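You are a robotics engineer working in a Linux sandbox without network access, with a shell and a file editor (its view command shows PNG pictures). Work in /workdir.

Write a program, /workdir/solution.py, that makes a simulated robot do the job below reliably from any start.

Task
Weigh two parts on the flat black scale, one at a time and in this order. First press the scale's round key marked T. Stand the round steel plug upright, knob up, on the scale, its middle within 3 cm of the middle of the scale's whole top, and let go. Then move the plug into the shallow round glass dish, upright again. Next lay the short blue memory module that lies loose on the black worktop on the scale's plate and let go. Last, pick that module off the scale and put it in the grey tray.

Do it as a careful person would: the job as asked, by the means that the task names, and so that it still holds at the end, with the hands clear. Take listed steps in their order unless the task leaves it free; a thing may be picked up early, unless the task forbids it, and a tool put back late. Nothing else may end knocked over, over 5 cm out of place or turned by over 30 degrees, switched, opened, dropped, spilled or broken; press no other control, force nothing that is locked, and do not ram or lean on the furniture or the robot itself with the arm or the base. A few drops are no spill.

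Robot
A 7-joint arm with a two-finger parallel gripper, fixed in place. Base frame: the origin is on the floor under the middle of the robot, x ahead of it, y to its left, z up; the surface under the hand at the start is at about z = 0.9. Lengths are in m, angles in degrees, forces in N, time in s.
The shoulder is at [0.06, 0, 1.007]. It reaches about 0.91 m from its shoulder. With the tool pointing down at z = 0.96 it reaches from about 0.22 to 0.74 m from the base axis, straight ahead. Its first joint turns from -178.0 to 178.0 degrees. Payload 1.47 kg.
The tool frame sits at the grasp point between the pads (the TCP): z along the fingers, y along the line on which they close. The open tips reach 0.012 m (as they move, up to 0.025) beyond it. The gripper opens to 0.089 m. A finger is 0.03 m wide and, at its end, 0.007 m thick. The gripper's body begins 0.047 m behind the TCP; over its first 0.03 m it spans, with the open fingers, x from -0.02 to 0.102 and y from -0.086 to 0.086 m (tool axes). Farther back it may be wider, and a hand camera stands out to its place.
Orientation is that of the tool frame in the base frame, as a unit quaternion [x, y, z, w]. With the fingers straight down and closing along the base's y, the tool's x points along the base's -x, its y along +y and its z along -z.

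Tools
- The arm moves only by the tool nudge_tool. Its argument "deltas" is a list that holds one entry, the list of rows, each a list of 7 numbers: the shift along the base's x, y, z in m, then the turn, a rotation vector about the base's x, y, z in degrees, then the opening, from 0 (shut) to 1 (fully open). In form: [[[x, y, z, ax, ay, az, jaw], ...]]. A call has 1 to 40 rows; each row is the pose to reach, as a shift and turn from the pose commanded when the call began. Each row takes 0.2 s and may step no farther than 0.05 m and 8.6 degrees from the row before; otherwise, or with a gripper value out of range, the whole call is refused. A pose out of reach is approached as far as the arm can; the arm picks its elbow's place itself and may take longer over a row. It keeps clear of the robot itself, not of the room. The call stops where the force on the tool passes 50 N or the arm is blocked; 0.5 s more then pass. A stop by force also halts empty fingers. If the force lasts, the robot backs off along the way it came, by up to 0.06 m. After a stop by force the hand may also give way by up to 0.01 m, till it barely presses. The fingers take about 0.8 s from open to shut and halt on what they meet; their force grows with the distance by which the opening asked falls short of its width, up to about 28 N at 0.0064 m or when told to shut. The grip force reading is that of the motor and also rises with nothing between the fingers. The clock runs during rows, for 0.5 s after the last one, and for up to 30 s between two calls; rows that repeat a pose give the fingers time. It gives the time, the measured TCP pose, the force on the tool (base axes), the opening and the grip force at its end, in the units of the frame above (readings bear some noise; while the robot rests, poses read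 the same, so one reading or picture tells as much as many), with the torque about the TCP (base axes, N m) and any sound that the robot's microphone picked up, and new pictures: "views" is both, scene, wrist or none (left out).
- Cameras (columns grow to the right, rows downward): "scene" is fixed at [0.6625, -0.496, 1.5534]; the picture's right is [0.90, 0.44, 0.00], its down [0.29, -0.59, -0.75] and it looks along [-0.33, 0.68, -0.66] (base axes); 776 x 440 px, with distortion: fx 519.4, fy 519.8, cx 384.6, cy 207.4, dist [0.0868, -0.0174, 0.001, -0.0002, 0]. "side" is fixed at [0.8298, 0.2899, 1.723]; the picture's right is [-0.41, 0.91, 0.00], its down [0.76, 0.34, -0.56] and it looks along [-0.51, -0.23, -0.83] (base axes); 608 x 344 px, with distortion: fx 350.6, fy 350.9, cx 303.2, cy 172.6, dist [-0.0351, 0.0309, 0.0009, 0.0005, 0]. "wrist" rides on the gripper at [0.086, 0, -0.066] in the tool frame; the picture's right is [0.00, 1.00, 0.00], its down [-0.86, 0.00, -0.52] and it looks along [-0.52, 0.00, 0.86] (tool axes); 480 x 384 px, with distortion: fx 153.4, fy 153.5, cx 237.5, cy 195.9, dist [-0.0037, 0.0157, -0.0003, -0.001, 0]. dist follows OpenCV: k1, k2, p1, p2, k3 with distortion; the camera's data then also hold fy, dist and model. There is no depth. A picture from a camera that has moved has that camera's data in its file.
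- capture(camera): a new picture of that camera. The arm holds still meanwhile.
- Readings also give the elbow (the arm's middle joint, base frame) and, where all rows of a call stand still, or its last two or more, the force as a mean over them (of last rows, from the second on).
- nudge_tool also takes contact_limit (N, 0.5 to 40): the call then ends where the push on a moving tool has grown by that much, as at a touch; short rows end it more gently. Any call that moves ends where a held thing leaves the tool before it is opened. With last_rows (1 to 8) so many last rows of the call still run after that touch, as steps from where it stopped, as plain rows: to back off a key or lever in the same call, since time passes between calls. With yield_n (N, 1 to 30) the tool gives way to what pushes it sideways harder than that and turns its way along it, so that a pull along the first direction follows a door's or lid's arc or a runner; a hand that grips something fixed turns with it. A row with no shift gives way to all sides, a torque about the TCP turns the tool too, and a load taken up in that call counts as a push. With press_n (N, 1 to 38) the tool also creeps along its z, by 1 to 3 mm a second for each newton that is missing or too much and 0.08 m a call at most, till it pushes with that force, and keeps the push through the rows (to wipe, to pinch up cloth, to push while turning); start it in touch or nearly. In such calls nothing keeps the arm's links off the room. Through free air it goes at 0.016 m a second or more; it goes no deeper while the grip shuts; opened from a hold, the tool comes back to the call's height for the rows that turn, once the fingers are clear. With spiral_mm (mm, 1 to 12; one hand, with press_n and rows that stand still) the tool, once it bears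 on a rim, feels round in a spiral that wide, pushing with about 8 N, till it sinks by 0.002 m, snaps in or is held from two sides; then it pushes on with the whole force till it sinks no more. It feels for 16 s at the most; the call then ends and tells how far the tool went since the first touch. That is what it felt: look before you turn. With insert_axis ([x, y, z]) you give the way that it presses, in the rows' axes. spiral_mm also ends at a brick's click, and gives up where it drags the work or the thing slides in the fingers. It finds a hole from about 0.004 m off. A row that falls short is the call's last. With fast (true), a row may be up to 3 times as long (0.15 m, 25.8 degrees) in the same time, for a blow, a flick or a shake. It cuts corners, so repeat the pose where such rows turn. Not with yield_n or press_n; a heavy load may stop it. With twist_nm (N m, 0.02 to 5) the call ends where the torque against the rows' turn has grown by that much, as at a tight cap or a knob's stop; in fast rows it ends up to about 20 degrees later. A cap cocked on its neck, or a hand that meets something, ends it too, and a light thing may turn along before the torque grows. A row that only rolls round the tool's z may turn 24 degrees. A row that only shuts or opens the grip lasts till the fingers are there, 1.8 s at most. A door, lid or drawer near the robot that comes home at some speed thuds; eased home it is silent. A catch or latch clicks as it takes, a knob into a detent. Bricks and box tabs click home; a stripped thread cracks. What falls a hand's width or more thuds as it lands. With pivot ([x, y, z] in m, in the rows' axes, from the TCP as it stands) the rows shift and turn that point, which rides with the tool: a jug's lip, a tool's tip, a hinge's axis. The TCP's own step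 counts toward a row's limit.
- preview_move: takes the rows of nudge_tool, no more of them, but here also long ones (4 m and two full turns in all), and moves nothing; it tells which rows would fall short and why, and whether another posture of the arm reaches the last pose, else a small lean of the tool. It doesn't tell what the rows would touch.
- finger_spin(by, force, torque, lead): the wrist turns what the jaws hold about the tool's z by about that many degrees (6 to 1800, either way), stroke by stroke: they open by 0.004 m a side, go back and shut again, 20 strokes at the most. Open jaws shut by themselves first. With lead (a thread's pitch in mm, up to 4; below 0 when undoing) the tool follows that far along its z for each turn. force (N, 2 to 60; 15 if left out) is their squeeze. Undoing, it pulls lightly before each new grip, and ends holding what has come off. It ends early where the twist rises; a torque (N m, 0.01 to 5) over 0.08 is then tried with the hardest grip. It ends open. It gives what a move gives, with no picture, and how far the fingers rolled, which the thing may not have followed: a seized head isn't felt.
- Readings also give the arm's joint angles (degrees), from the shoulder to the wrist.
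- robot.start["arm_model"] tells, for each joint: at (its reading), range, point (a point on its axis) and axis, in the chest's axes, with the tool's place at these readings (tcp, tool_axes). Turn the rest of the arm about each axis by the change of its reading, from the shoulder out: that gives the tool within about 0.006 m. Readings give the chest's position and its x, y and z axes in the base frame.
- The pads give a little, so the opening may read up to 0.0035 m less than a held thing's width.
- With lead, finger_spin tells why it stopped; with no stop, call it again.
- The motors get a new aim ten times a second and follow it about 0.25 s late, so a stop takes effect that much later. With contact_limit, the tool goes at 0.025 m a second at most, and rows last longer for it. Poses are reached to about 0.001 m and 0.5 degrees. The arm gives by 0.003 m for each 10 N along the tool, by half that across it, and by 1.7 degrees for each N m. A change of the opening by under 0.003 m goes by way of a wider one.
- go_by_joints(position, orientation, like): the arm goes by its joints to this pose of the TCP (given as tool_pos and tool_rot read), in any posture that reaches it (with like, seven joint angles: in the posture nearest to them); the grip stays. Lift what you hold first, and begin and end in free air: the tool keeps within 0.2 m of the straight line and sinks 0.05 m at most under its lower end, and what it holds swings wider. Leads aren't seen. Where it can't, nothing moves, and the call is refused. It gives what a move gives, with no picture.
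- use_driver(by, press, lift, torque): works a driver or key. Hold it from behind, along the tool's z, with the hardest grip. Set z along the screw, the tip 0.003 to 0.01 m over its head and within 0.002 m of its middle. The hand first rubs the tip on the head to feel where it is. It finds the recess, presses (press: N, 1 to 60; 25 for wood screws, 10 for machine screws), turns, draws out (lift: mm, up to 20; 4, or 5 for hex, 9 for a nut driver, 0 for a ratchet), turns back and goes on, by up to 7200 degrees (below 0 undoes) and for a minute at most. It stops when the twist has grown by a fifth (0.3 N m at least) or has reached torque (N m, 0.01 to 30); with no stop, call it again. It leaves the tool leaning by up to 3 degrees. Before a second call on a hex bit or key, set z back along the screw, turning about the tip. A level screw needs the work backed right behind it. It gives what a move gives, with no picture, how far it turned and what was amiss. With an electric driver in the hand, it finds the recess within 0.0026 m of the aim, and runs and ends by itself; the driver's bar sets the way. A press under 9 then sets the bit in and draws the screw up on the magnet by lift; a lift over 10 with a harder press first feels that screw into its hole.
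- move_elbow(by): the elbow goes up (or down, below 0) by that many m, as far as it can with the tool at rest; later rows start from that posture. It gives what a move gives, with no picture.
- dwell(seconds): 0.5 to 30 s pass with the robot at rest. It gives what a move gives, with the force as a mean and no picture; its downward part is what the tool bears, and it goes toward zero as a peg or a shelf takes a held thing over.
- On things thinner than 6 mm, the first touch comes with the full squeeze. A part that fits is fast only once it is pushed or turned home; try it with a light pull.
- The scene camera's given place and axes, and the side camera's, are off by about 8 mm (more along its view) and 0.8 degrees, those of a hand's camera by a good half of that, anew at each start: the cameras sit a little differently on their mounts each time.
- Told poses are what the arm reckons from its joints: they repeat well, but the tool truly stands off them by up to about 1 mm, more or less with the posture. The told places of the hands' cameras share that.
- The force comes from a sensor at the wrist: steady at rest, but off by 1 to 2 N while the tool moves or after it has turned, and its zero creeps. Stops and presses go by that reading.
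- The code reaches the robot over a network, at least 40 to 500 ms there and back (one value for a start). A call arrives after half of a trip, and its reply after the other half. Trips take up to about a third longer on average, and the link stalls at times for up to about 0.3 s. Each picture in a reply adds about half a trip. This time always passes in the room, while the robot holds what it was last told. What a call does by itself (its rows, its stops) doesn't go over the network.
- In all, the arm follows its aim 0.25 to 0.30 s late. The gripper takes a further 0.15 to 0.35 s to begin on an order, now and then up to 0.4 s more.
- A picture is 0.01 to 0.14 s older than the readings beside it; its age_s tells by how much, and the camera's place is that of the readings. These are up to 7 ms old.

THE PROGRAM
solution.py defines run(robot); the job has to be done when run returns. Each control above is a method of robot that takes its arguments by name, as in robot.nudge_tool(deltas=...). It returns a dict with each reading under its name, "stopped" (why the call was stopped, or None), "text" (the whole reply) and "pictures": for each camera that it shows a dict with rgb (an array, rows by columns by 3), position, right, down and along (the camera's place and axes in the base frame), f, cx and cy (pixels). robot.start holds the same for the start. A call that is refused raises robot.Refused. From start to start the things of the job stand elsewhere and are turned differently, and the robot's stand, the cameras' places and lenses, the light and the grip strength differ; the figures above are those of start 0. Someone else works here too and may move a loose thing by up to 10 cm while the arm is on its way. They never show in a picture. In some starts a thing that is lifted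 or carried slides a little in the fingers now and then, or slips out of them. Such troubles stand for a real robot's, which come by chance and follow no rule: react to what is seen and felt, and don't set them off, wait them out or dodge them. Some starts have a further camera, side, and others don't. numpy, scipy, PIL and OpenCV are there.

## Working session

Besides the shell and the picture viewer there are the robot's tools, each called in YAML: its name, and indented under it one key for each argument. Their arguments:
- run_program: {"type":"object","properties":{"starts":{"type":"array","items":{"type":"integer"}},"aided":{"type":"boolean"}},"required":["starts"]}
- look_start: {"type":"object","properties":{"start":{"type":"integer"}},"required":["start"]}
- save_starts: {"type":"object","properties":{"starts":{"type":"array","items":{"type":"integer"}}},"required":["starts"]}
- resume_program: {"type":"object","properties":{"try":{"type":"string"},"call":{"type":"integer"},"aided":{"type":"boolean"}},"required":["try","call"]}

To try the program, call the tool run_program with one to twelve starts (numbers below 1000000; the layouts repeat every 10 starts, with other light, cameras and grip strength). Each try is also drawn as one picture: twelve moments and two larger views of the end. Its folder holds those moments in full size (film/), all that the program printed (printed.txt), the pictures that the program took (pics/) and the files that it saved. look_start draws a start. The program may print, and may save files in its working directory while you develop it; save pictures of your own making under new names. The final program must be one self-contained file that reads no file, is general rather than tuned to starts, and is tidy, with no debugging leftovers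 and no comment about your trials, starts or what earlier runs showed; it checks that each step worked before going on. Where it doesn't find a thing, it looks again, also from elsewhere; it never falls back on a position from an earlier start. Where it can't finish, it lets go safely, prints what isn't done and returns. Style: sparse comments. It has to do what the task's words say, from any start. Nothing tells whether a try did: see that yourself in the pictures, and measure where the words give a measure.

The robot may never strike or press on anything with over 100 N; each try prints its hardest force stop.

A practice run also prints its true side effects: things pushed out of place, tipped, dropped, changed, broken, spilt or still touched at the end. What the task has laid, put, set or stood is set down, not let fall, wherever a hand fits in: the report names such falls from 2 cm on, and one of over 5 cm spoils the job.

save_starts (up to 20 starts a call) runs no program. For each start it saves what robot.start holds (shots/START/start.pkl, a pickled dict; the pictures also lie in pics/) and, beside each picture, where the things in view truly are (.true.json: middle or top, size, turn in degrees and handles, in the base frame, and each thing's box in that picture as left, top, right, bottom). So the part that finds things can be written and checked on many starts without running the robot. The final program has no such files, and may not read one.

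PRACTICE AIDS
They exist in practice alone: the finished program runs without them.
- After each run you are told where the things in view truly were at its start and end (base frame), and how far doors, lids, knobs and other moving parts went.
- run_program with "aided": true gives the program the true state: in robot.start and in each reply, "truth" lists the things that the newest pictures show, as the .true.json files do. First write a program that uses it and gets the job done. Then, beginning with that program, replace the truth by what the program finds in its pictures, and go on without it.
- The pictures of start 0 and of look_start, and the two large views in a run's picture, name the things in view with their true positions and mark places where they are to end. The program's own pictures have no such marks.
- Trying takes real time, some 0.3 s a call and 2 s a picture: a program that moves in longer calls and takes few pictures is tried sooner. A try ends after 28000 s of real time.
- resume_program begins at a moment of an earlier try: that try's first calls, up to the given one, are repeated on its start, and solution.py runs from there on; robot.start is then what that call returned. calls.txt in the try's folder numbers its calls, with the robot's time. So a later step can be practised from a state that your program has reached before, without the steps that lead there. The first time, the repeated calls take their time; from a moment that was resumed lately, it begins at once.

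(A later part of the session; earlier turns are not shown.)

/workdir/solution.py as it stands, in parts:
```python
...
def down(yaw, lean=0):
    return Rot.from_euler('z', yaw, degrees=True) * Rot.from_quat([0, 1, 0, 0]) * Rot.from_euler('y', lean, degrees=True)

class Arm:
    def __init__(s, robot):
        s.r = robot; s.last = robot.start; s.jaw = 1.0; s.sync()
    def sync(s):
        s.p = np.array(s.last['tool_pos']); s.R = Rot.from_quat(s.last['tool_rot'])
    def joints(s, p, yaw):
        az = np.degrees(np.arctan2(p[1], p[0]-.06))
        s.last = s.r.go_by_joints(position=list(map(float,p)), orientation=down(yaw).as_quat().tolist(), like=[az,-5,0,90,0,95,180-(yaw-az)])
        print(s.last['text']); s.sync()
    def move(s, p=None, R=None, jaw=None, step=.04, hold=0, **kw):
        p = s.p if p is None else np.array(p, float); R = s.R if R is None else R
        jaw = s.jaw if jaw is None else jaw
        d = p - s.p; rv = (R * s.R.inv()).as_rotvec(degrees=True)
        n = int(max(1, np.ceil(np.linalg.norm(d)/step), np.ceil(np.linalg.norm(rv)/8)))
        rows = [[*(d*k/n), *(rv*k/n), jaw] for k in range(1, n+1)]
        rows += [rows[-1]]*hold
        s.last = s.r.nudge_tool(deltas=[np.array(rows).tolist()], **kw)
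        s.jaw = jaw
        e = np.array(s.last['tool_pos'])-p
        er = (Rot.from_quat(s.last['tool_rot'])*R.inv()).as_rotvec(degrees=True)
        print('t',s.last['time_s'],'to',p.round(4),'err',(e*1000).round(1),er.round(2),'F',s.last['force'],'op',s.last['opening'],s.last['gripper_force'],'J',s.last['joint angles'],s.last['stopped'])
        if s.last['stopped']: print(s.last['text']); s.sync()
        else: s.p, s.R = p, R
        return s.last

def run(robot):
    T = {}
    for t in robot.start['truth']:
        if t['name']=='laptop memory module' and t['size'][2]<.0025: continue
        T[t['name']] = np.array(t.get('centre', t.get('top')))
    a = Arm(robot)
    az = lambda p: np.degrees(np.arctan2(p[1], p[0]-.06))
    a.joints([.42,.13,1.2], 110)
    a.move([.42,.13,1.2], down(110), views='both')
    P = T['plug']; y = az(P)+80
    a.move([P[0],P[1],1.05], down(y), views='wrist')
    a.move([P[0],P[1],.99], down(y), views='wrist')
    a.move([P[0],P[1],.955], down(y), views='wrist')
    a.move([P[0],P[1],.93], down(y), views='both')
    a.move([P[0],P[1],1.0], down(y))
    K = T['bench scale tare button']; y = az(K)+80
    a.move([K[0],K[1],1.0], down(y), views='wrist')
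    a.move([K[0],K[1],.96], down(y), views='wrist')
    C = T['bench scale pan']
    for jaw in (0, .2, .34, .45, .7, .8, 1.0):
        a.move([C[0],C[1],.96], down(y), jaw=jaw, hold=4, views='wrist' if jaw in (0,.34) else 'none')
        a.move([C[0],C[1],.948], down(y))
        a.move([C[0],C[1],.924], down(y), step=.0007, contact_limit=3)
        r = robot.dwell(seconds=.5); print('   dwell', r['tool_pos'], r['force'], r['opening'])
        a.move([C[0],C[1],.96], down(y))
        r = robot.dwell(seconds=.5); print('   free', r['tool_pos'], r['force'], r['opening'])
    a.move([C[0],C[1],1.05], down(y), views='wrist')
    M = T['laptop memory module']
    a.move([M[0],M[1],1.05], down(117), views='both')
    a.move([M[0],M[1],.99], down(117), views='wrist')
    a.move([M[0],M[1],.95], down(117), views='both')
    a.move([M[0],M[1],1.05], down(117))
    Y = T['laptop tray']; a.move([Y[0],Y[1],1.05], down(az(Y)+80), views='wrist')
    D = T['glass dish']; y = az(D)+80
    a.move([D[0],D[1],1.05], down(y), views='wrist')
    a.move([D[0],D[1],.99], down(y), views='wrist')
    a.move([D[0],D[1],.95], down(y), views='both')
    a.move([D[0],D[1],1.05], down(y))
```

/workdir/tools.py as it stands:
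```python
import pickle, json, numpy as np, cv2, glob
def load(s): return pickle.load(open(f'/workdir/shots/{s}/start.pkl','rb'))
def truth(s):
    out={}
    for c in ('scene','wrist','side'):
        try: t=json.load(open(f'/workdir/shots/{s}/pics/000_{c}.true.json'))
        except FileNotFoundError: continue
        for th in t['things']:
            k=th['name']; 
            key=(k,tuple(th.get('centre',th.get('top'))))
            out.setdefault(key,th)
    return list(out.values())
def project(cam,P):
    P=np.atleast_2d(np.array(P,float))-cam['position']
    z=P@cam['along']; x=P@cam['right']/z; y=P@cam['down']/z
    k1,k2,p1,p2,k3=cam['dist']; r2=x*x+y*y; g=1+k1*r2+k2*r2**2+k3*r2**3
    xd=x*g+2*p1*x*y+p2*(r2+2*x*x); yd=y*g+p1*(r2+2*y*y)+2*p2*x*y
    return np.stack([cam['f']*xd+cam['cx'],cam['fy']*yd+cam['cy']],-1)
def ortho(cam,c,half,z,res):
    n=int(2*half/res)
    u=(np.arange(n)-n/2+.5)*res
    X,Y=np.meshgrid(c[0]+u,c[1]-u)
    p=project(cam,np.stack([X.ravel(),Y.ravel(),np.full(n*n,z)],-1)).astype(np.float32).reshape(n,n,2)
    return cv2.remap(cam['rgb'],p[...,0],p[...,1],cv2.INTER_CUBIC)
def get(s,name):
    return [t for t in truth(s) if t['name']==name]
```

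```bash
cd /workdir; ls runs runs/003_start2 runs/003_start2/pics; head -22 runs/003_start2/printed.txt; grep -E "^t |dwell|free" runs/003_start2/printed.txt | cut -c1-170 | head -60
```

```text
runs:
002_start8
003_start2

runs/003_start2:
calls.txt
film
film.png
pics
printed.txt
solution.py

runs/003_start2/pics:
000_scene.json
000_scene.png
000_side.json
000_side.png
000_wrist.json
000_wrist.png
003_scene.json
003_scene.png
003_wrist.json
003_wrist.png
004_wrist.json
004_wrist.png
005_wrist.json
005_wrist.png
006_wrist.json
006_wrist.png
007_scene.json
007_scene.png
007_wrist.json
007_wrist.png
009_wrist.json
009_wrist.png
010_wrist.json
010_wrist.png
011_wrist.json
011_wrist.png
027_wrist.json
027_wrist.png
066_wrist.json
066_wrist.png
068_scene.json
068_scene.png
068_wrist.json
068_wrist.png
069_wrist.json
069_wrist.png
070_scene.json
070_scene.png
070_wrist.json
070_wrist.png
072_wrist.json
072_wrist.png
073_wrist.json
073_wrist.png
075_wrist.json
075_wrist.png
076_scene.json
076_scene.png
076_wrist.json
076_wrist.png
time_s: 5.2
tool_pos: [0.4204, 0.1301, 1.1998]
tool_rot: [0.819, -0.574, 0.002, 0.0]
force: [3.0, -2.6, 0.7]
moment: [0.4, 0.44, 0.01]
opening: 0.0889
gripper_force: 0.1
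joint angles: [20.5, -12.9, -0.4, 91.8, -0.3, 101.1, 90.0]
elbow: [0.0469, -0.005, 1.3041]
chest position: [0.0001, -0.0002, 1.0071]
chest axes: [[1.0, 0.0, 0.0], [0.0, 1.0, 0.0], [0.0, 0.0, 1.0]]
t 6.2 to [0.42 0.13 1.2 ] err [-0.5  0.1  0. ] [-0.12  0.23  0.11] F [2.9, -2.5, 0.7] op 0.0889 0.0 J [20.5, -12.7, -0.5, 91.5, -0.1, 101.6, 89.9] None
t 8.3 to [0.403 0.038 1.05 ] err [-0.4  0.   0.7] [ 0.32 -0.01 -0.05] F [2.5, -2.3, 0.5] op 0.0889 0.0 J [11.7, -26.3, -4.4, 128.3, -1.7, 78.0, 101.8] None
t 9.6 to [0.403 0.038 0.99 ] err [-0.6  0.2  0.2] [0.25 0.07 0.03] F [2.3, -2.2, 0.2] op 0.0889 0.1 J [11.1, -25.3, -4.2, 137.4, -1.7, 68.0, 101.6] None
t 10.8 to [0.403 0.038 0.955] err [-0.6  0.2  0.6] [0.17 0.16 0.03] F [2.7, -2.1, 1.2] op 0.0889 0.0 J [10.8, -23.7, -4.2, 141.9, -1.7, 61.9, 101.4] None
t 12.0 to [0.403 0.038 0.93 ] err [ 0.2 -0.7  0.4] [ 0.25  0.07 -0.05] F [2.3, -2.0, 0.6] op 0.0889 0.0 J [10.6, -21.9, -4.2, 144.8, -1.6, 57.2, 101.2] None
t 13.4 to [0.403 0.038 1.   ] err [-1.  -0.1  0. ] [ 0.16 -0.01 -0.05] F [2.6, -2.3, 0.4] op 0.0889 0.0 J [10.1, -25.9, -3.4, 136.2, -1.4, 69.5, 101.2] None
t 15.6 to [ 0.615 -0.099  1.   ] err [-0.3 -0.4  0.9] [0.38 0.26 0.16] F [2.2, -2.2, 1.1] op 0.0889 0.1 J [0.1, 17.9, -12.5, 88.8, 4.3, 74.0, 96.9] None
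t 17.0 to [ 0.615 -0.099  0.96 ] err [-0.2 -0.2  0.8] [0.44 0.17 0.16] F [2.3, -1.8, 0.8] op 0.0889 0.0 J [0.2, 18.9, -12.4, 94.1, 4.6, 67.8, 96.6] None
t 19.3 to [0.649 0.013 0.96 ] err [-0.4  0.4  0.3] [0.06 0.32 0.  ] F [2.3, -1.8, 0.6] op 0.0 22.8 J [8.4, 23.9, -8.9, 86.7, 3.9, 70.0, 109.0] None
t 20.4 to [0.649 0.013 0.948] err [-0.6  0.1  1.1] [0.12 0.23 0.  ] F [2.0, -1.7, 0.7] op 0.0 22.8 J [8.4, 24.3, -8.9, 88.0, 4.0, 68.3, 108.9] None
t 23.4 to [0.649 0.013 0.924] err [-0.6 -0.2 19.6] [0.06 0.32 0.  ] F [-0.4, 0.0, 0.5] op 0.0 22.6 J [8.4, 24.5, -8.9, 88.6, 4.0, 67.6, 108.8] stopped in row 11: the force on the tool changed by as much as was asked; the commanded pose now lies on the row's line, as far along as the tool got
t 6.2 to [0.42 0.13 1.2 ] err [-0.5  0.1  0. ] [-0.12  0.23  0.11] F [2.9, -2.5, 0.7] op 0.0889 0.0 J [20.5, -12.7, -0.5, 91.5, -0.1, 101.6, 89.9] None
t 8.3 to [0.403 0.038 1.05 ] err [-0.4  0.   0.7] [ 0.32 -0.01 -0.05] F [2.5, -2.3, 0.5] op 0.0889 0.0 J [11.7, -26.3, -4.4, 128.3, -1.7, 78.0, 101.8] None
t 9.6 to [0.403 0.038 0.99 ] err [-0.6  0.2  0.2] [0.25 0.07 0.03] F [2.3, -2.2, 0.2] op 0.0889 0.1 J [11.1, -25.3, -4.2, 137.4, -1.7, 68.0, 101.6] None
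t 10.8 to [0.403 0.038 0.955] err [-0.6  0.2  0.6] [0.17 0.16 0.03] F [2.7, -2.1, 1.2] op 0.0889 0.0 J [10.8, -23.7, -4.2, 141.9, -1.7, 61.9, 101.4] None
t 12.0 to [0.403 0.038 0.93 ] err [ 0.2 -0.7  0.4] [ 0.25  0.07 -0.05] F [2.3, -2.0, 0.6] op 0.0889 0.0 J [10.6, -21.9, -4.2, 144.8, -1.6, 57.2, 101.2] None
t 13.4 to [0.403 0.038 1.   ] err [-1.  -0.1  0. ] [ 0.16 -0.01 -0.05] F [2.6, -2.3, 0.4] op 0.0889 0.0 J [10.1, -25.9, -3.4, 136.2, -1.4, 69.5, 101.2] None
t 15.6 to [ 0.615 -0.099  1.   ] err [-0.3 -0.4  0.9] [0.38 0.26 0.16] F [2.2, -2.2, 1.1] op 0.0889 0.1 J [0.1, 17.9, -12.5, 88.8, 4.3, 74.0, 96.9] None
t 17.0 to [ 0.615 -0.099  0.96 ] err [-0.2 -0.2  0.8] [0.44 0.17 0.16] F [2.3, -1.8, 0.8] op 0.0889 0.0 J [0.2, 18.9, -12.4, 94.1, 4.6, 67.8, 96.6] None
t 19.3 to [0.649 0.013 0.96 ] err [-0.4  0.4  0.3] [0.06 0.32 0.  ] F [2.3, -1.8, 0.6] op 0.0 22.8 J [8.4, 23.9, -8.9, 86.7, 3.9, 70.0, 109.0] None
t 20.4 to [0.649 0.013 0.948] err [-0.6  0.1  1.1] [0.12 0.23 0.  ] F [2.0, -1.7, 0.7] op 0.0 22.8 J [8.4, 24.3, -8.9, 88.0, 4.0, 68.3, 108.9] None
t 23.4 to [0.649 0.013 0.924] err [-0.6 -0.2 19.6] [0.06 0.32 0.  ] F [-0.4, 0.0, 0.5] op 0.0 22.6 J [8.4, 24.5, -8.9, 88.6, 4.0, 67.6, 108.8] stopped in row 11: the forc
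   dwell [0.6485, 0.0128, 0.9436] [-0.1, 0.1, 0.0] 0.0
t 25.8 to [0.649 0.013 0.96 ] err [ 0.2  0.5 -0.7] [ 0.45 -0.24  0.  ] F [-0.1, 0.0, 0.0] op 0.0 22.0 J [8.3, 23.6, -8.9, 87.4, 4.2, 69.0, 108.7] None
   free [0.6493, 0.0134, 0.9594] [-0.1, 0.0, -0.1] 0.0
t 29.3 to [0.649 0.013 0.96 ] err [ 0.3  0.4 -0.6] [ 0.45 -0.24  0.  ] F [0.2, 0.1, -0.1] op 0.0179 0.1 J [8.3, 23.6, -8.9, 87.4, 4.2, 69.0, 108.7] None
t 30.5 to [0.649 0.013 0.948] err [-0.2  0.6 -0.6] [ 0.45 -0.24  0.  ] F [-0.1, 0.1, -0.3] op 0.0179 0.1 J [8.4, 23.9, -8.9, 88.9, 4.3, 67.2, 108.7] None
t 33.1 to [0.649 0.013 0.924] err [ 0.   0.6 20.7] [ 0.29 -0.22  0.  ] F [-0.2, 0.0, 0.6] op 0.0179 0.4 J [8.4, 24.1, -8.9, 89.1, 4.4, 66.9, 108.6] stopped in row 9: the 
   dwell [0.6491, 0.0135, 0.9447] [-0.2, 0.0, 0.0] 0.0179
t 35.4 to [0.649 0.013 0.96 ] err [-0.5 -0.1 -0.1] [-0.09 -0.07  0.  ] F [-0.3, 0.5, -0.2] op 0.0179 0.0 J [8.6, 23.6, -9.1, 87.3, 3.8, 69.2, 109.0] None
   free [0.6489, 0.0126, 0.9604] [0.0, 0.0, -0.1] 0.0179
t 38.9 to [0.649 0.013 0.96 ] err [-0.1 -0.4  0.4] [-0.03 -0.16  0.  ] F [0.1, -0.1, -0.1] op 0.03 0.1 J [8.6, 23.6, -9.1, 87.2, 3.8, 69.3, 109.0] None
t 40.0 to [0.649 0.013 0.948] err [ 0.3 -0.5  0.3] [-0.03 -0.16  0.  ] F [0.0, -0.1, 0.1] op 0.03 0.0 J [8.6, 24.1, -9.1, 88.5, 3.9, 67.5, 108.9] None
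t 42.8 to [0.649 0.013 0.924] err [ 0.3 -0.5 20.1] [-0.09 -0.07  0.  ] F [-0.3, 0.0, 0.5] op 0.03 0.2 J [8.6, 24.3, -9.1, 88.9, 4.0, 67.0, 108.8] stopped in row 10: the f
   dwell [0.6493, 0.0125, 0.9441] [0.0, 0.1, 0.1] 0.03
t 45.1 to [0.649 0.013 0.96 ] err [-0.5 -0.4 -0.2] [-0.03 -0.16  0.  ] F [-0.1, 0.0, -0.2] op 0.03 0.0 J [8.6, 23.6, -9.2, 87.3, 3.8, 69.3, 108.9] None
   free [0.6487, 0.0126, 0.96] [0.1, -0.1, -0.1] 0.03
t 48.6 to [0.649 0.013 0.96 ] err [-0.3 -0.4  0.1] [-0.03 -0.16  0.  ] F [0.0, -0.1, -0.2] op 0.0399 0.1 J [8.6, 23.6, -9.2, 87.2, 3.8, 69.3, 108.9] None
t 49.6 to [0.649 0.013 0.948] err [-0.7 -0.2  0.5] [-0.03 -0.16  0.  ] F [0.0, -0.1, 0.0] op 0.0399 0.0 J [8.7, 23.9, -9.2, 88.8, 3.9, 67.4, 108.9] None
t 52.6 to [0.649 0.013 0.924] err [-0.1 -0.5 19.3] [-0.09 -0.07  0.  ] F [-0.3, 0.0, 0.6] op 0.0399 0.3 J [8.6, 24.3, -9.1, 89.1, 4.0, 66.9, 108.8] stopped in row 11: the
   dwell [0.6491, 0.0125, 0.9433] [0.0, 0.0, 0.0] 0.0399
t 54.9 to [0.649 0.013 0.96 ] err [-0.1  1.2  0.5] [0.09 0.07 0.  ] F [0.3, 0.1, -0.3] op 0.0399 0.0 J [8.7, 23.9, -9.2, 86.7, 4.0, 69.8, 108.9] None
   free [0.649, 0.0138, 0.9602] [-0.1, 0.1, -0.1] 0.0399
t 58.4 to [0.649 0.013 0.96 ] err [0.  0.8 0.2] [0.03 0.16 0.  ] F [-0.1, 0.1, -0.1] op 0.0619 0.1 J [8.6, 24.0, -9.2, 86.6, 4.0, 69.9, 108.9] None
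t 59.4 to [0.649 0.013 0.948] err [-0.5  1.2  0.7] [0.09 0.07 0.  ] F [-0.1, -0.1, 0.0] op 0.0619 0.2 J [8.7, 24.2, -9.2, 88.2, 4.1, 68.0, 108.8] None
t 63.4 to [0.649 0.013 0.924] err [ 0.4  0.8 16.1] [0.03 0.16 0.  ] F [-0.7, 0.2, 0.9] op 0.0619 0.0 J [8.7, 24.7, -9.1, 88.9, 4.2, 66.9, 108.8] stopped in row 16: the fo
   dwell [0.6495, 0.0137, 0.9401] [-0.4, 0.0, 0.7] 0.0619
t 65.7 to [0.649 0.013 0.96 ] err [-0.4 -0.6 -1.1] [0. 0. 0.] F [-0.1, -0.2, -0.1] op 0.0619 0.1 J [8.6, 23.8, -9.3, 87.1, 4.0, 69.4, 108.8] None
   free [0.6488, 0.0127, 0.9592] [0.0, -0.1, 0.0] 0.0619
t 69.1 to [0.649 0.013 0.96 ] err [-0.2 -0.3 -0.8] [ 0.07 -0.09  0.  ] F [0.1, 0.0, 0.1] op 0.0707 0.0 J [8.7, 23.8, -9.3, 87.1, 4.1, 69.4, 108.8] None
t 70.3 to [0.649 0.013 0.948] err [-0.7 -0.1 -0.7] [ 0.07 -0.09  0.16] F [0.0, -0.1, -0.1] op 0.0707 0.1 J [8.7, 24.1, -9.3, 88.7, 4.2, 67.6, 108.7] None
t 74.8 to [0.649 0.013 0.924] err [-0.1 -0.2 13.6] [0. 0. 0.] F [0.2, -0.2, 1.0] op 0.0707 0.3 J [8.7, 24.5, -9.3, 89.7, 4.2, 66.1, 108.6] stopped in row 19: the force on
   dwell [0.6489, 0.0128, 0.9376] [0.1, -0.2, 0.6] 0.0707
t 77.1 to [0.649 0.013 0.96 ] err [-0.7  0.1 -0.4] [0. 0. 0.] F [-0.2, 0.0, -0.1] op 0.0707 0.0 J [8.8, 23.7, -9.4, 87.2, 4.1, 69.4, 108.8] None
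   free [0.6487, 0.0131, 0.9604] [0.3, -0.1, 0.1] 0.0707
t 80.6 to [0.649 0.013 0.96 ] err [-0.3  0.1  0.5] [ 0.07 -0.09  0.  ] F [0.0, -0.1, 0.1] op 0.0889 0.1 J [8.8, 23.7, -9.4, 87.1, 4.1, 69.5, 108.8] None
t 81.6 to [0.649 0.013 0.948] err [0.1 0.1 0.5] [ 0.07 -0.09  0.  ] F [0.0, -0.3, 0.2] op 0.0889 0.2 J [8.8, 24.2, -9.3, 88.4, 4.2, 67.7, 108.7] None
t 88.1 to [0.649 0.013 0.924] err [0.  0.2 7.5] [0. 0. 0.] F [0.0, 0.1, 0.5] op 0.0889 0.3 J [8.8, 24.8, -9.3, 90.2, 4.3, 65.2, 108.6] stopped in row 28: the force on the
   dwell [0.6491, 0.0132, 0.9315] [0.2, 0.2, 0.1] 0.0889
t 91.4 to [0.649 0.013 0.96 ] err [-0.3  0.1 -0.8] [ 0.07 -0.09  0.  ] F [0.2, 0.2, 0.2] op 0.0889 0.0 J [8.8, 23.7, -9.5, 87.3, 4.1, 69.3, 108.7] None
   free [0.6487, 0.0131, 0.9591] [0.2, 0.0, 0.1] 0.0889
t 94.2 to [0.649 0.013 1.05 ] err [-0.3 -0.5 -0.4] [ 0.07 -0.09  0.  ] F [0.2, 0.0, 0.1] op 0.0889 0.1 J [8.4, 23.5, -9.9, 72.9, 4.0, 83.9, 109.0] None
t 97.3 to [0.631 0.268 1.05 ] err [-0.6 -0.4  0.1] [ 0.06  0.1  -0.09] F [1.0, -0.8, 0.1] op 0.0889 0.0 J [23.7, 35.6, 2.5, 53.7, -1.4, 90.9, 88.9] None
t 99.0 to [0.631 0.268 0.99 ] err [-0.5 -1.   0.3] [ 0.06  0.1  -0.18] F [1.1, -0.8, 0.2] op 0.0889 0.0 J [23.5, 33.0, 2.4, 67.7, -1.2, 79.4, 88.9] None
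t 100.3 to [0.631 0.268 0.95 ] err [-0.1 -0.5 -0.4] [ 0.06  0.1  -0.09] F [1.2, -1.0, 0.2] op 0.0889 0.2 J [23.5, 33.3, 2.3, 73.8, -1.2, 73.0, 88.9] None
t 102.1 to [0.631 0.268 1.05 ] err [-0.2 -0.2  0.4] [ 0.06  0.1  -0.09] F [1.0, -0.7, 0.4] op 0.0889 0.1 J [24.0, 35.6, 2.0, 53.5, -1.1, 90.9, 88.8] None
t 104.3 to [0.425 0.241 1.05 ] err [-0.2 -1.  -0.3] [ 0.16 -0.38  0.14] F [1.3, -1.0, 0.3] op 0.0889 0.0 J [27.8, -8.7, 5.2, 112.8, 0.7, 75.4, 99.2] None
t 106.0 to [0.352 0.126 1.05 ] err [-0.1 -0.5 -0.7] [ 0.27 -0.21  0.06] F [0.9, -0.8, 0.3] op 0.0889 0.0 J [22.5, -31.9, 0.5, 132.7, 0.4, 79.0, 99.4] None
t 107.3 to [0.352 0.126 0.99 ] err [ 0.2 -0.2 -0.6] [0.07 0.09 0.15] F [1.2, -0.9, 0.6] op 0.0889 0.0 J [22.0, -30.9, 1.1, 141.7, 0.7, 69.2, 99.1] None
t 108.7 to [0.352 0.126 0.95 ] err [-0.5 -1.   0. ] [ 0.09 -0.07  0.15] F [1.2, -0.7, 0.2] op 0.0889 0.0 J [21.6, -29.4, 1.4, 147.2, 0.9, 62.1, 98.9] None
t 110.3 to [0.352 0.126 1.05 ] err [-1.  -0.4 -0.1] [ 0.2  -0.3   0.15] F [1.1, -0.6, -0.2] op 0.0889 0.0 J [22.4, -32.0, 0.7, 132.7, 0.4, 79.1, 99.4] None
```

View /workdir/runs/003_start2/film.png

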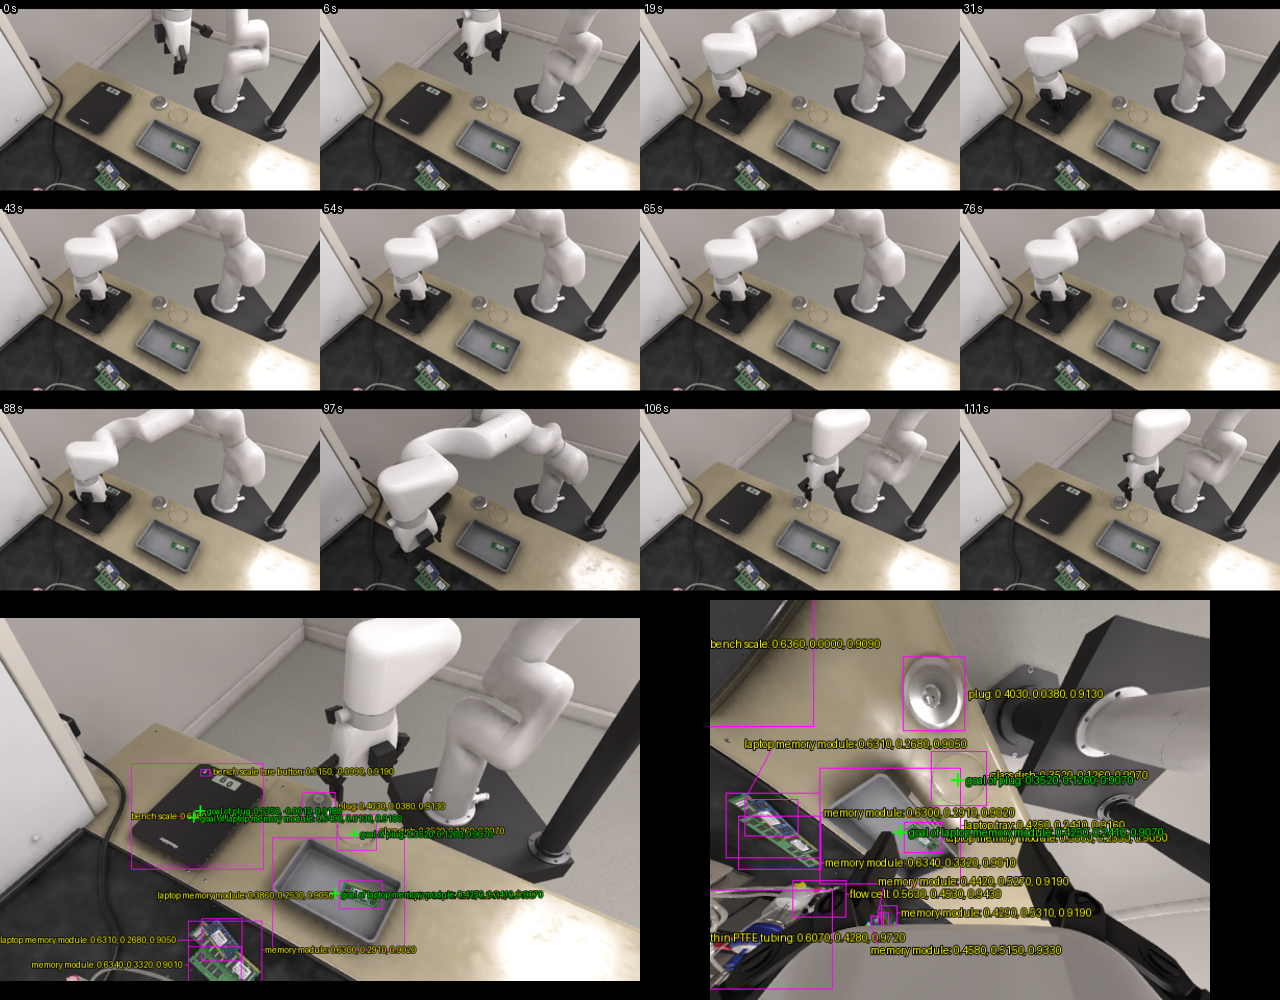

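```bash
cd /workdir; cat >> tools.py <<'E'
def loadpic(run,name):
    import os
    b=f'/workdir/runs/{run}/pics/{name}'
    c=json.load(open(b+'.json'))
    for k in ('position','right','down','along','dist'): c[k]=np.array(c[k],float)
    c['rgb']=cv2.imread(b+'.png')[:,:,::-1].copy(); return c
def sheet(ims,cols,out,labels=None):
    h=max(i.shape[0] for i in ims); w=max(i.shape[1] for i in ims)
    rows=-(-len(ims)//cols); S=np.zeros((rows*h,cols*w,3),np.uint8)
    for k,i in enumerate(ims):
        if i.ndim==2: i=np.dstack([i]*3)
        i=np.ascontiguousarray(np.clip(i,0,255).astype(np.uint8)[:,:,::-1])
        if labels: cv2.putText(i,str(labels[k]),(3,14),0,.45,(0,255,255),1)
        S[k//cols*h:k//cols*h+i.shape[0],k%cols*w:k%cols*w+i.shape[1]]=i
    cv2.imwrite(out,S)
E
python3 -c "
from tools import *
n=['003','004','005','007','009','011','066','068','070','072','075','076']
sheet([loadpic('003_start2',k+'_wrist')['rgb'] for k in n],3,'v/a.png',n)
"
```

```text
(no output)
```

View /workdir/v/a.png

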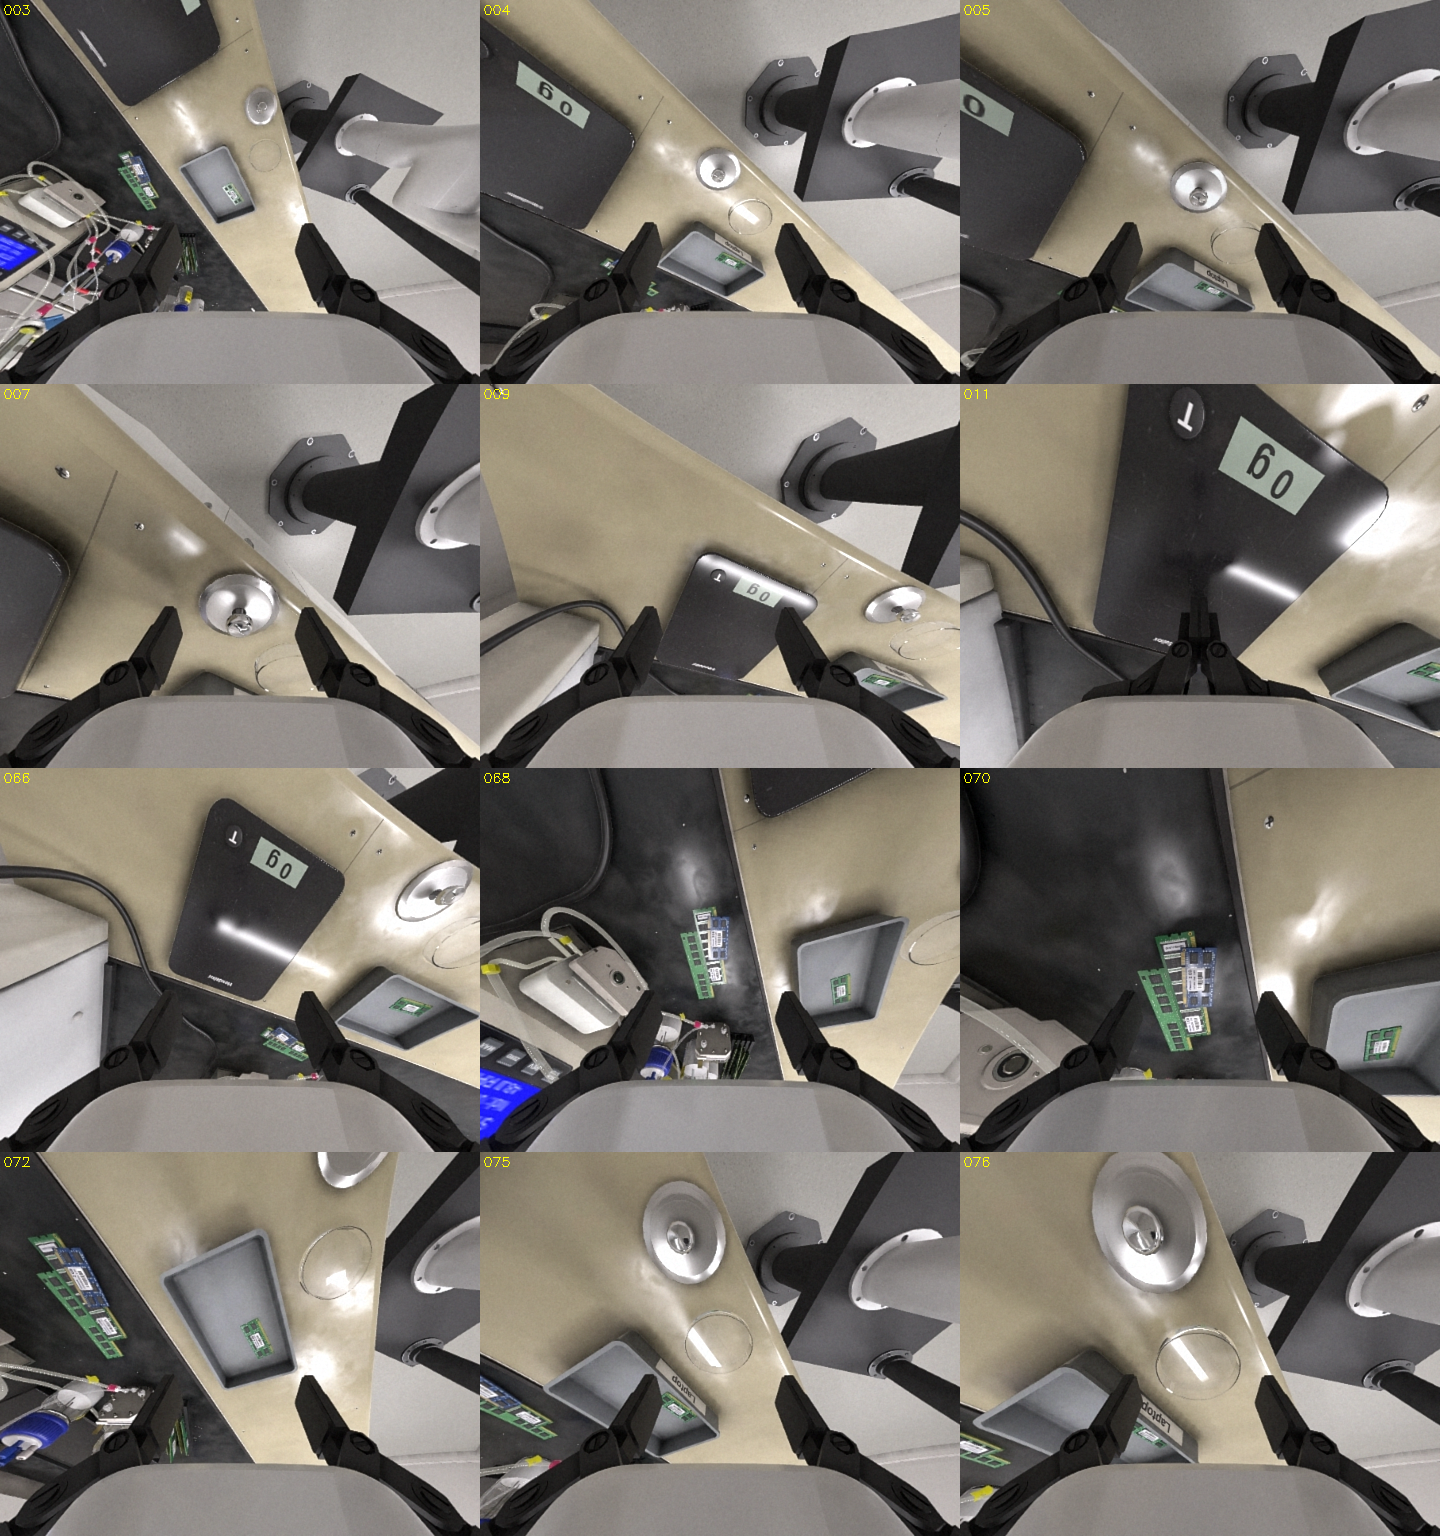

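```bash
cd /workdir; python3 -c "
from tools import *
def crop(c,P,half,k):
    p=project(c,P)[0]; M=np.array([[k,0,250-k*p[0]],[0,k,250-k*p[1]]])
    return cv2.warpAffine(c['rgb'],M,(500,500),flags=cv2.INTER_CUBIC)
L=lambda n: loadpic('003_start2',n)
P=[.403,.038,.913];D=[.352,.126,.907]
d=load(6)['pictures']['side']
ims=[crop(L('007_wrist'),P,0,5),crop(L('076_wrist'),P,0,3),crop(L('009_wrist'),P,0,7),crop(L('076_wrist'),D,0,5),crop(L('072_wrist'),D,0,5),crop(d,[.429,.079,.913],0,10)]
sheet(ims,3,'v/a.png')
"
```

```text
(no output)
```

View /workdir/v/a.png

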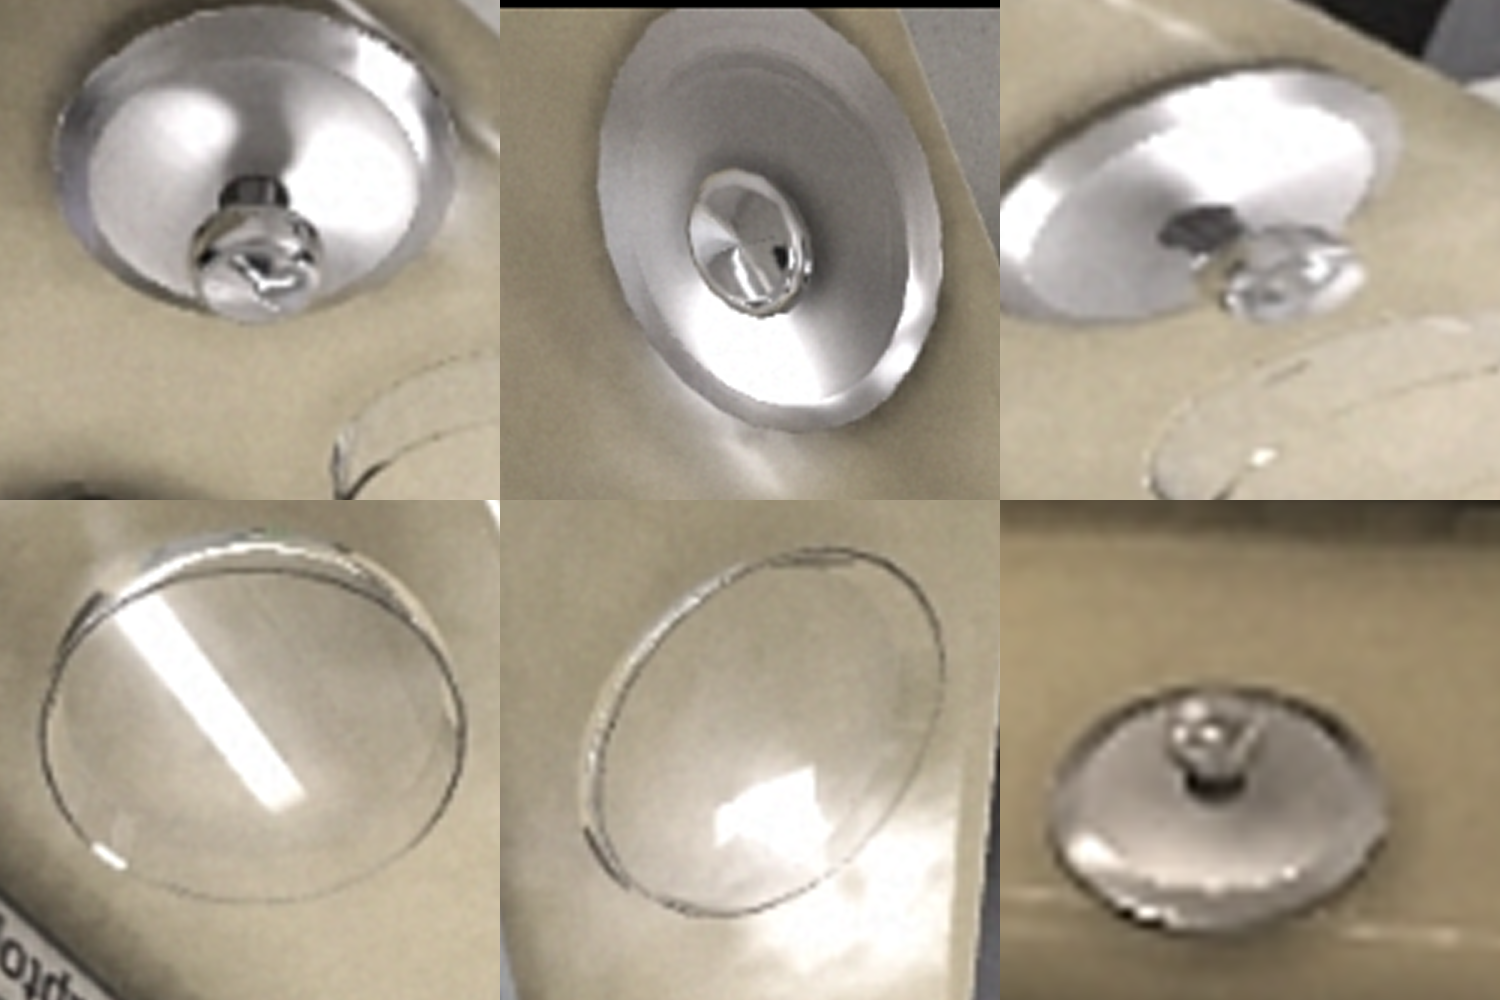

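```bash
cd /workdir
python3 - <<'E'
s=open('/workdir/solution.py').read()
s=s[:s.index('def run')].replace("if s.last['stopped']: print(s.last['text']); s.sync()","if s.last['stopped']: s.sync()").replace("print(s.last['text']); s.sync()","s.sync()").replace("'J',s.last['joint angles'],s.last['stopped'])","'M',s.last['moment'],(s.last['stopped'] or '')[:40], [k for k in s.last if 'sound' in k])")
s+='''
def run(robot):
    T = {}; YAW={}
    for t in robot.start['truth']:
        if t['name']=='laptop memory module' and t['size'][2]<.0025: continue
        T[t['name']] = np.array(t.get('centre', t.get('top'))); YAW[t['name']]=t.get('yaw')
    def tr():
        for t in a.last.get('truth',[]):
            if t['name'] in ('plug','glass dish','laptop memory module','bench scale'): print('      ',t['name'],t['centre'],t['yaw'],t['tilt'],t['foot_top_z'])
    a = Arm(robot)
    az = lambda p: np.degrees(np.arctan2(p[1], p[0]-.06))
    at = lambda p,z: [p[0],p[1],z]
    a.joints([.42,.13,1.2], 110)
    K = T['bench scale tare button']; y = az(K)+70
    a.move(at(K,1.0), down(y), jaw=0)
    a.move(at(K,.953))
    a.move(at(K,.938), step=.0007, contact_limit=6)
    print(a.last['text'])
    a.move(at(K,1.03), jaw=.55, views='wrist')
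    P = T['plug']; y = az(P)+70
    a.move(at(P,1.03), down(y))
    a.move(at(P,.96))
    a.move(at(P,.93), step=.001, contact_limit=3, views='wrist'); z=a.p[2]
    a.move(at(P,z+.003))
    a.move(jaw=0, views='wrist'); tr(); zg=a.p[2]
    a.move(at(P,1.02), hold=3, views='both'); tr()
    C = T['bench scale pan']-np.array([.0134,.0134,0])
    a.move(at(C,1.02), down(az(C)+70))
    a.move(at(C,zg+.018+.006), hold=3)
    a.move(at(C,zg+.018-.006), step=.0007, contact_limit=3); z1=a.p[2]
    a.move(jaw=.55)
    a.move(at(C,1.02), hold=5, views='wrist'); tr()
    a.move(at(C,z1))
    a.move(jaw=0)
    a.move(at(C,1.02), hold=3)
    D = T['glass dish']
    a.move(at(D,1.02), down(az(D)+70), views='wrist')
    a.move(at(D,zg+.021), hold=3, views='wrist'); tr()
    a.move(at(D,zg-.004), step=.0008, contact_limit=3, views='wrist'); tr()
    a.move(jaw=.55)
    a.move(at(D,1.03), views='wrist'); tr()
    M = T['laptop memory module']
    a.move(at(M,1.03), down(117), jaw=.45)
    a.move(at(M,.94), views='both'); tr()
    a.move(at(M,.92), step=.0007, contact_limit=2.5, views='wrist'); tr()
    a.move(at(M,a.p[2]+.0007))
    a.move(jaw=0, views='wrist'); tr(); zm=a.p[2]
    a.move(at(M,zm+.01),step=.003)
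    a.move(at(M,1.02), hold=3, views='both'); tr()
    C = T['bench scale pan']
    a.move(at(C,1.02), down(az(C)+80))
    a.move(at(C,.951))
    a.move(at(C,.938), step=.0007, contact_limit=2.5, views='wrist'); tr(); z1=a.p[2]
    a.move(jaw=.45)
    a.move(at(C,1.0), hold=5, views='wrist'); tr()
    a.move(at(C,.951))
    a.move(at(C,.938), step=.0007, contact_limit=2.5, views='wrist'); tr()
    a.move(at(C,a.p[2]+.0007))
    a.move(jaw=0, views='wrist'); tr()
    a.move(at(C,1.02), hold=3, views='wrist'); tr()
    Y = T['laptop tray']; ang=np.radians(YAW['laptop tray']); Y=Y+.04*np.array([np.cos(ang),np.sin(ang),0])
    a.move(at(Y,1.02), down(YAW['laptop tray']+180), views='wrist')
    a.move(at(Y,.937))
    a.move(at(Y,.92), step=.0007, contact_limit=2.5, views='wrist'); tr()
    a.move(jaw=.45)
    a.move(at(Y,1.05), views='both'); tr()
'''
open('/workdir/solution.py','w').write(s)
E
```

```text
(no output)
```

run_program:
  starts: [2]
  aided: true

```text
start 2: the program ran to its end; ended at 110 s after 46 calls; force stops 0; side effects: none; picture: runs/004_start2/film.png
truly, at the start (base frame, m): bench scale tare button middle [0.615, -0.099, 0.919], slid to -0.0 (shut 0.0, open 0.002); plug middle [0.403, 0.038, 0.913], turned -64.0 degrees; bench scale pan top [0.649, 0.013, 0.918], turned -45.0 degrees; glass dish middle [0.352, 0.126, 0.907], turned 137.0 degrees; laptop memory module middle [0.631, 0.268, 0.905], turned 117.0 degrees; laptop tray middle [0.425, 0.241, 0.916], turned -45.0 degrees; laptop memory module middle [0.386, 0.253, 0.905], turned -38.0 degrees; bench scale middle [0.636, 0.0, 0.909], turned -45.0 degrees; memory module middle [0.63, 0.291, 0.902], turned -54.0 degrees; memory module middle [0.634, 0.332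, 0.901], turned -54.0 degrees; thick silicone tubing middle [0.638, 0.461, 1.087]
truly, at the end (base frame, m): bench scale tare button middle [0.615, -0.099, 0.919], slid to -0.0 (shut 0.0, open 0.002); plug middle [0.352, 0.125, 0.923], turned -48.0 degrees; bench scale pan top [0.649, 0.013, 0.918], turned -45.0 degrees; glass dish middle [0.353, 0.126, 0.907], turned 137.0 degrees; laptop memory module middle [0.618, 0.262, 0.904], turned 119.0 degrees; laptop tray middle [0.433, 0.249, 0.916], turned -45.0 degrees; laptop memory module middle [0.394, 0.261, 0.905], turned -38.0 degrees; memory module middle [0.629, 0.291, 0.902], turned -54.0 degrees; memory module middle [0.634, 0.332, 0.901], turned -54.0 degrees; thin PTFE tubing middle [0.607, 0.428, 0.972]; flow cell middle [0.563, 0.453, 0.943], turned -66.0 degrees; thick silicone tubing middle [0.723, 0.344, 0.969]; thick silicone tubing middle [0.638, 0.461, 1.087]; bench scale middle [0.636, 0.0, 0.909], turned -45.0 degrees; thick silicone tubing middle [0.666, 0.422, 0.937]; memory module middle [0.458, 0.515, 0.933], turned -71.0 degrees
truly, parts that move: bench scale tare button slides from 0 (shut) to 2 (open) mm: -0 at the start, -0 to 1.5 on the way, -0 at the end; white tube clamp turns from 0 (shut) to 60 (open) degrees: -0 at the start, -0 to -0 on the way, -0 at the end; tube clamp catch slides from 0 (shut) to 5 (open) mm: -0 at the start, -0 to -0 on the way, -0 at the end; reverse key slides from 0 (shut) to 2 (open) mm: -0 at the start, -0 to -0 on the way, -0 at the end
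 119.0 6 [0.9, 0.907]
       bench scale [0.636, 0.0, 0.909] -45.0 0 [0.9, 0.918]
       laptop memory module [0.386, 0.253, 0.905] -38.0 0 [0.904, 0.906]
t 94.7 to [0.649  0.013  0.9442] err [-0.5 -0.8  0.4] [0. 0. 0.] F [-0.1, -0.2, 0.0] op 0.0399 0.0 M [0.03, -0.01, 0.0]  []
t 96.2 to [0.649  0.013  0.9442] err [-0.5 -0.7  0.4] [0. 0. 0.] F [0.2, -0.2, 0.0] op 0.0 22.9 M [0.04, 0.03, 0.01]  []
       plug [0.352, 0.125, 0.923] -48.0 10 [0.902, 0.945]
       glass dish [0.353, 0.126, 0.907] 137.0 0 [0.9, 0.915]
       laptop memory module [0.618, 0.262, 0.904] 119.0 6 [0.9, 0.907]
       bench scale [0.636, 0.0, 0.909] -45.0 0 [0.9, 0.918]
       laptop memory module [0.386, 0.253, 0.905] -38.0 0 [0.904, 0.906]
t 98.2 to [0.649 0.013 1.02 ] err [ 0.5 -0.9 -0.4] [0. 0. 0.] F [0.0, -0.2, -0.1] op 0.0 22.4 M [0.04, 0.01, 0.0]  []
       plug [0.352, 0.125, 0.923] -48.0 10 [0.902, 0.945]
       glass dish [0.353, 0.126, 0.907] 137.0 0 [0.9, 0.915]
       laptop memory module [0.618, 0.262, 0.904] 119.0 6 [0.9, 0.907]
       bench scale [0.636, 0.0, 0.909] -45.0 0 [0.9, 0.918]
       laptop memory module [0.386, 0.253, 0.905] -38.0 0 [0.904, 0.906]
t 100.6 to [0.4533 0.2127 1.02  ] err [-0.7 -0.  -0.7] [-0.26 -0.02  0.08] F [0.8, -1.3, 0.1] op 0.0 22.9 M [0.21, 0.13, 0.0]  []
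t 102.2 to [0.4533 0.2127 0.937 ] err [ 0.4 -0.3  0. ] [-0.21  0.09  0.08] F [0.9, -1.1, 0.7] op 0.0 22.6 M [0.17, 0.13, 0.01]  []
t 105.8 to [0.4533 0.2127 0.92  ] err [-0.1 -0.3  9.2] [-0.21  0.09 -0.03] F [-0.2, 0.0, 0.5] op 0.0 22.6 M [-0.01, -0.02, 0.0] stopped in row 14: the force on the tool []
       plug [0.352, 0.125, 0.923] -48.0 10 [0.902, 0.945]
       glass dish [0.353, 0.126, 0.907] 137.0 0 [0.9, 0.915]
       laptop memory module [0.618, 0.262, 0.904] 119.0 6 [0.9, 0.907]
       laptop memory module [0.386, 0.253, 0.905] -38.0 0 [0.904, 0.906]
       bench scale [0.636, 0.0, 0.909] -45.0 0 [0.9, 0.918]
t 107.8 to [0.4532 0.2124 0.9292] err [ 0.  -0.1 -0.1] [0. 0. 0.] F [-0.1, 0.2, 0.2] op 0.0399 0.1 M [-0.02, -0.01, 0.0]  []
t 109.3 to [0.4533 0.2127 1.05  ] err [-0.1 -0.9  0.6] [ 0.06 -0.15  0.  ] F [0.1, 0.3, 0.0] op 0.0399 0.1 M [-0.05, 0.01, 0.0]  []
       plug [0.352, 0.125, 0.923] -48.0 10 [0.902, 0.945]
       glass dish [0.353, 0.126, 0.907] 137.0 0 [0.9, 0.915]
       laptop memory module [0.618, 0.262, 0.904] 119.0 6 [0.9, 0.907]
       laptop memory module [0.394, 0.261, 0.905] -38.0 0 [0.904, 0.906]
       bench scale [0.636, 0.0, 0.909] -45.0 0 [0.9, 0.918]
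```

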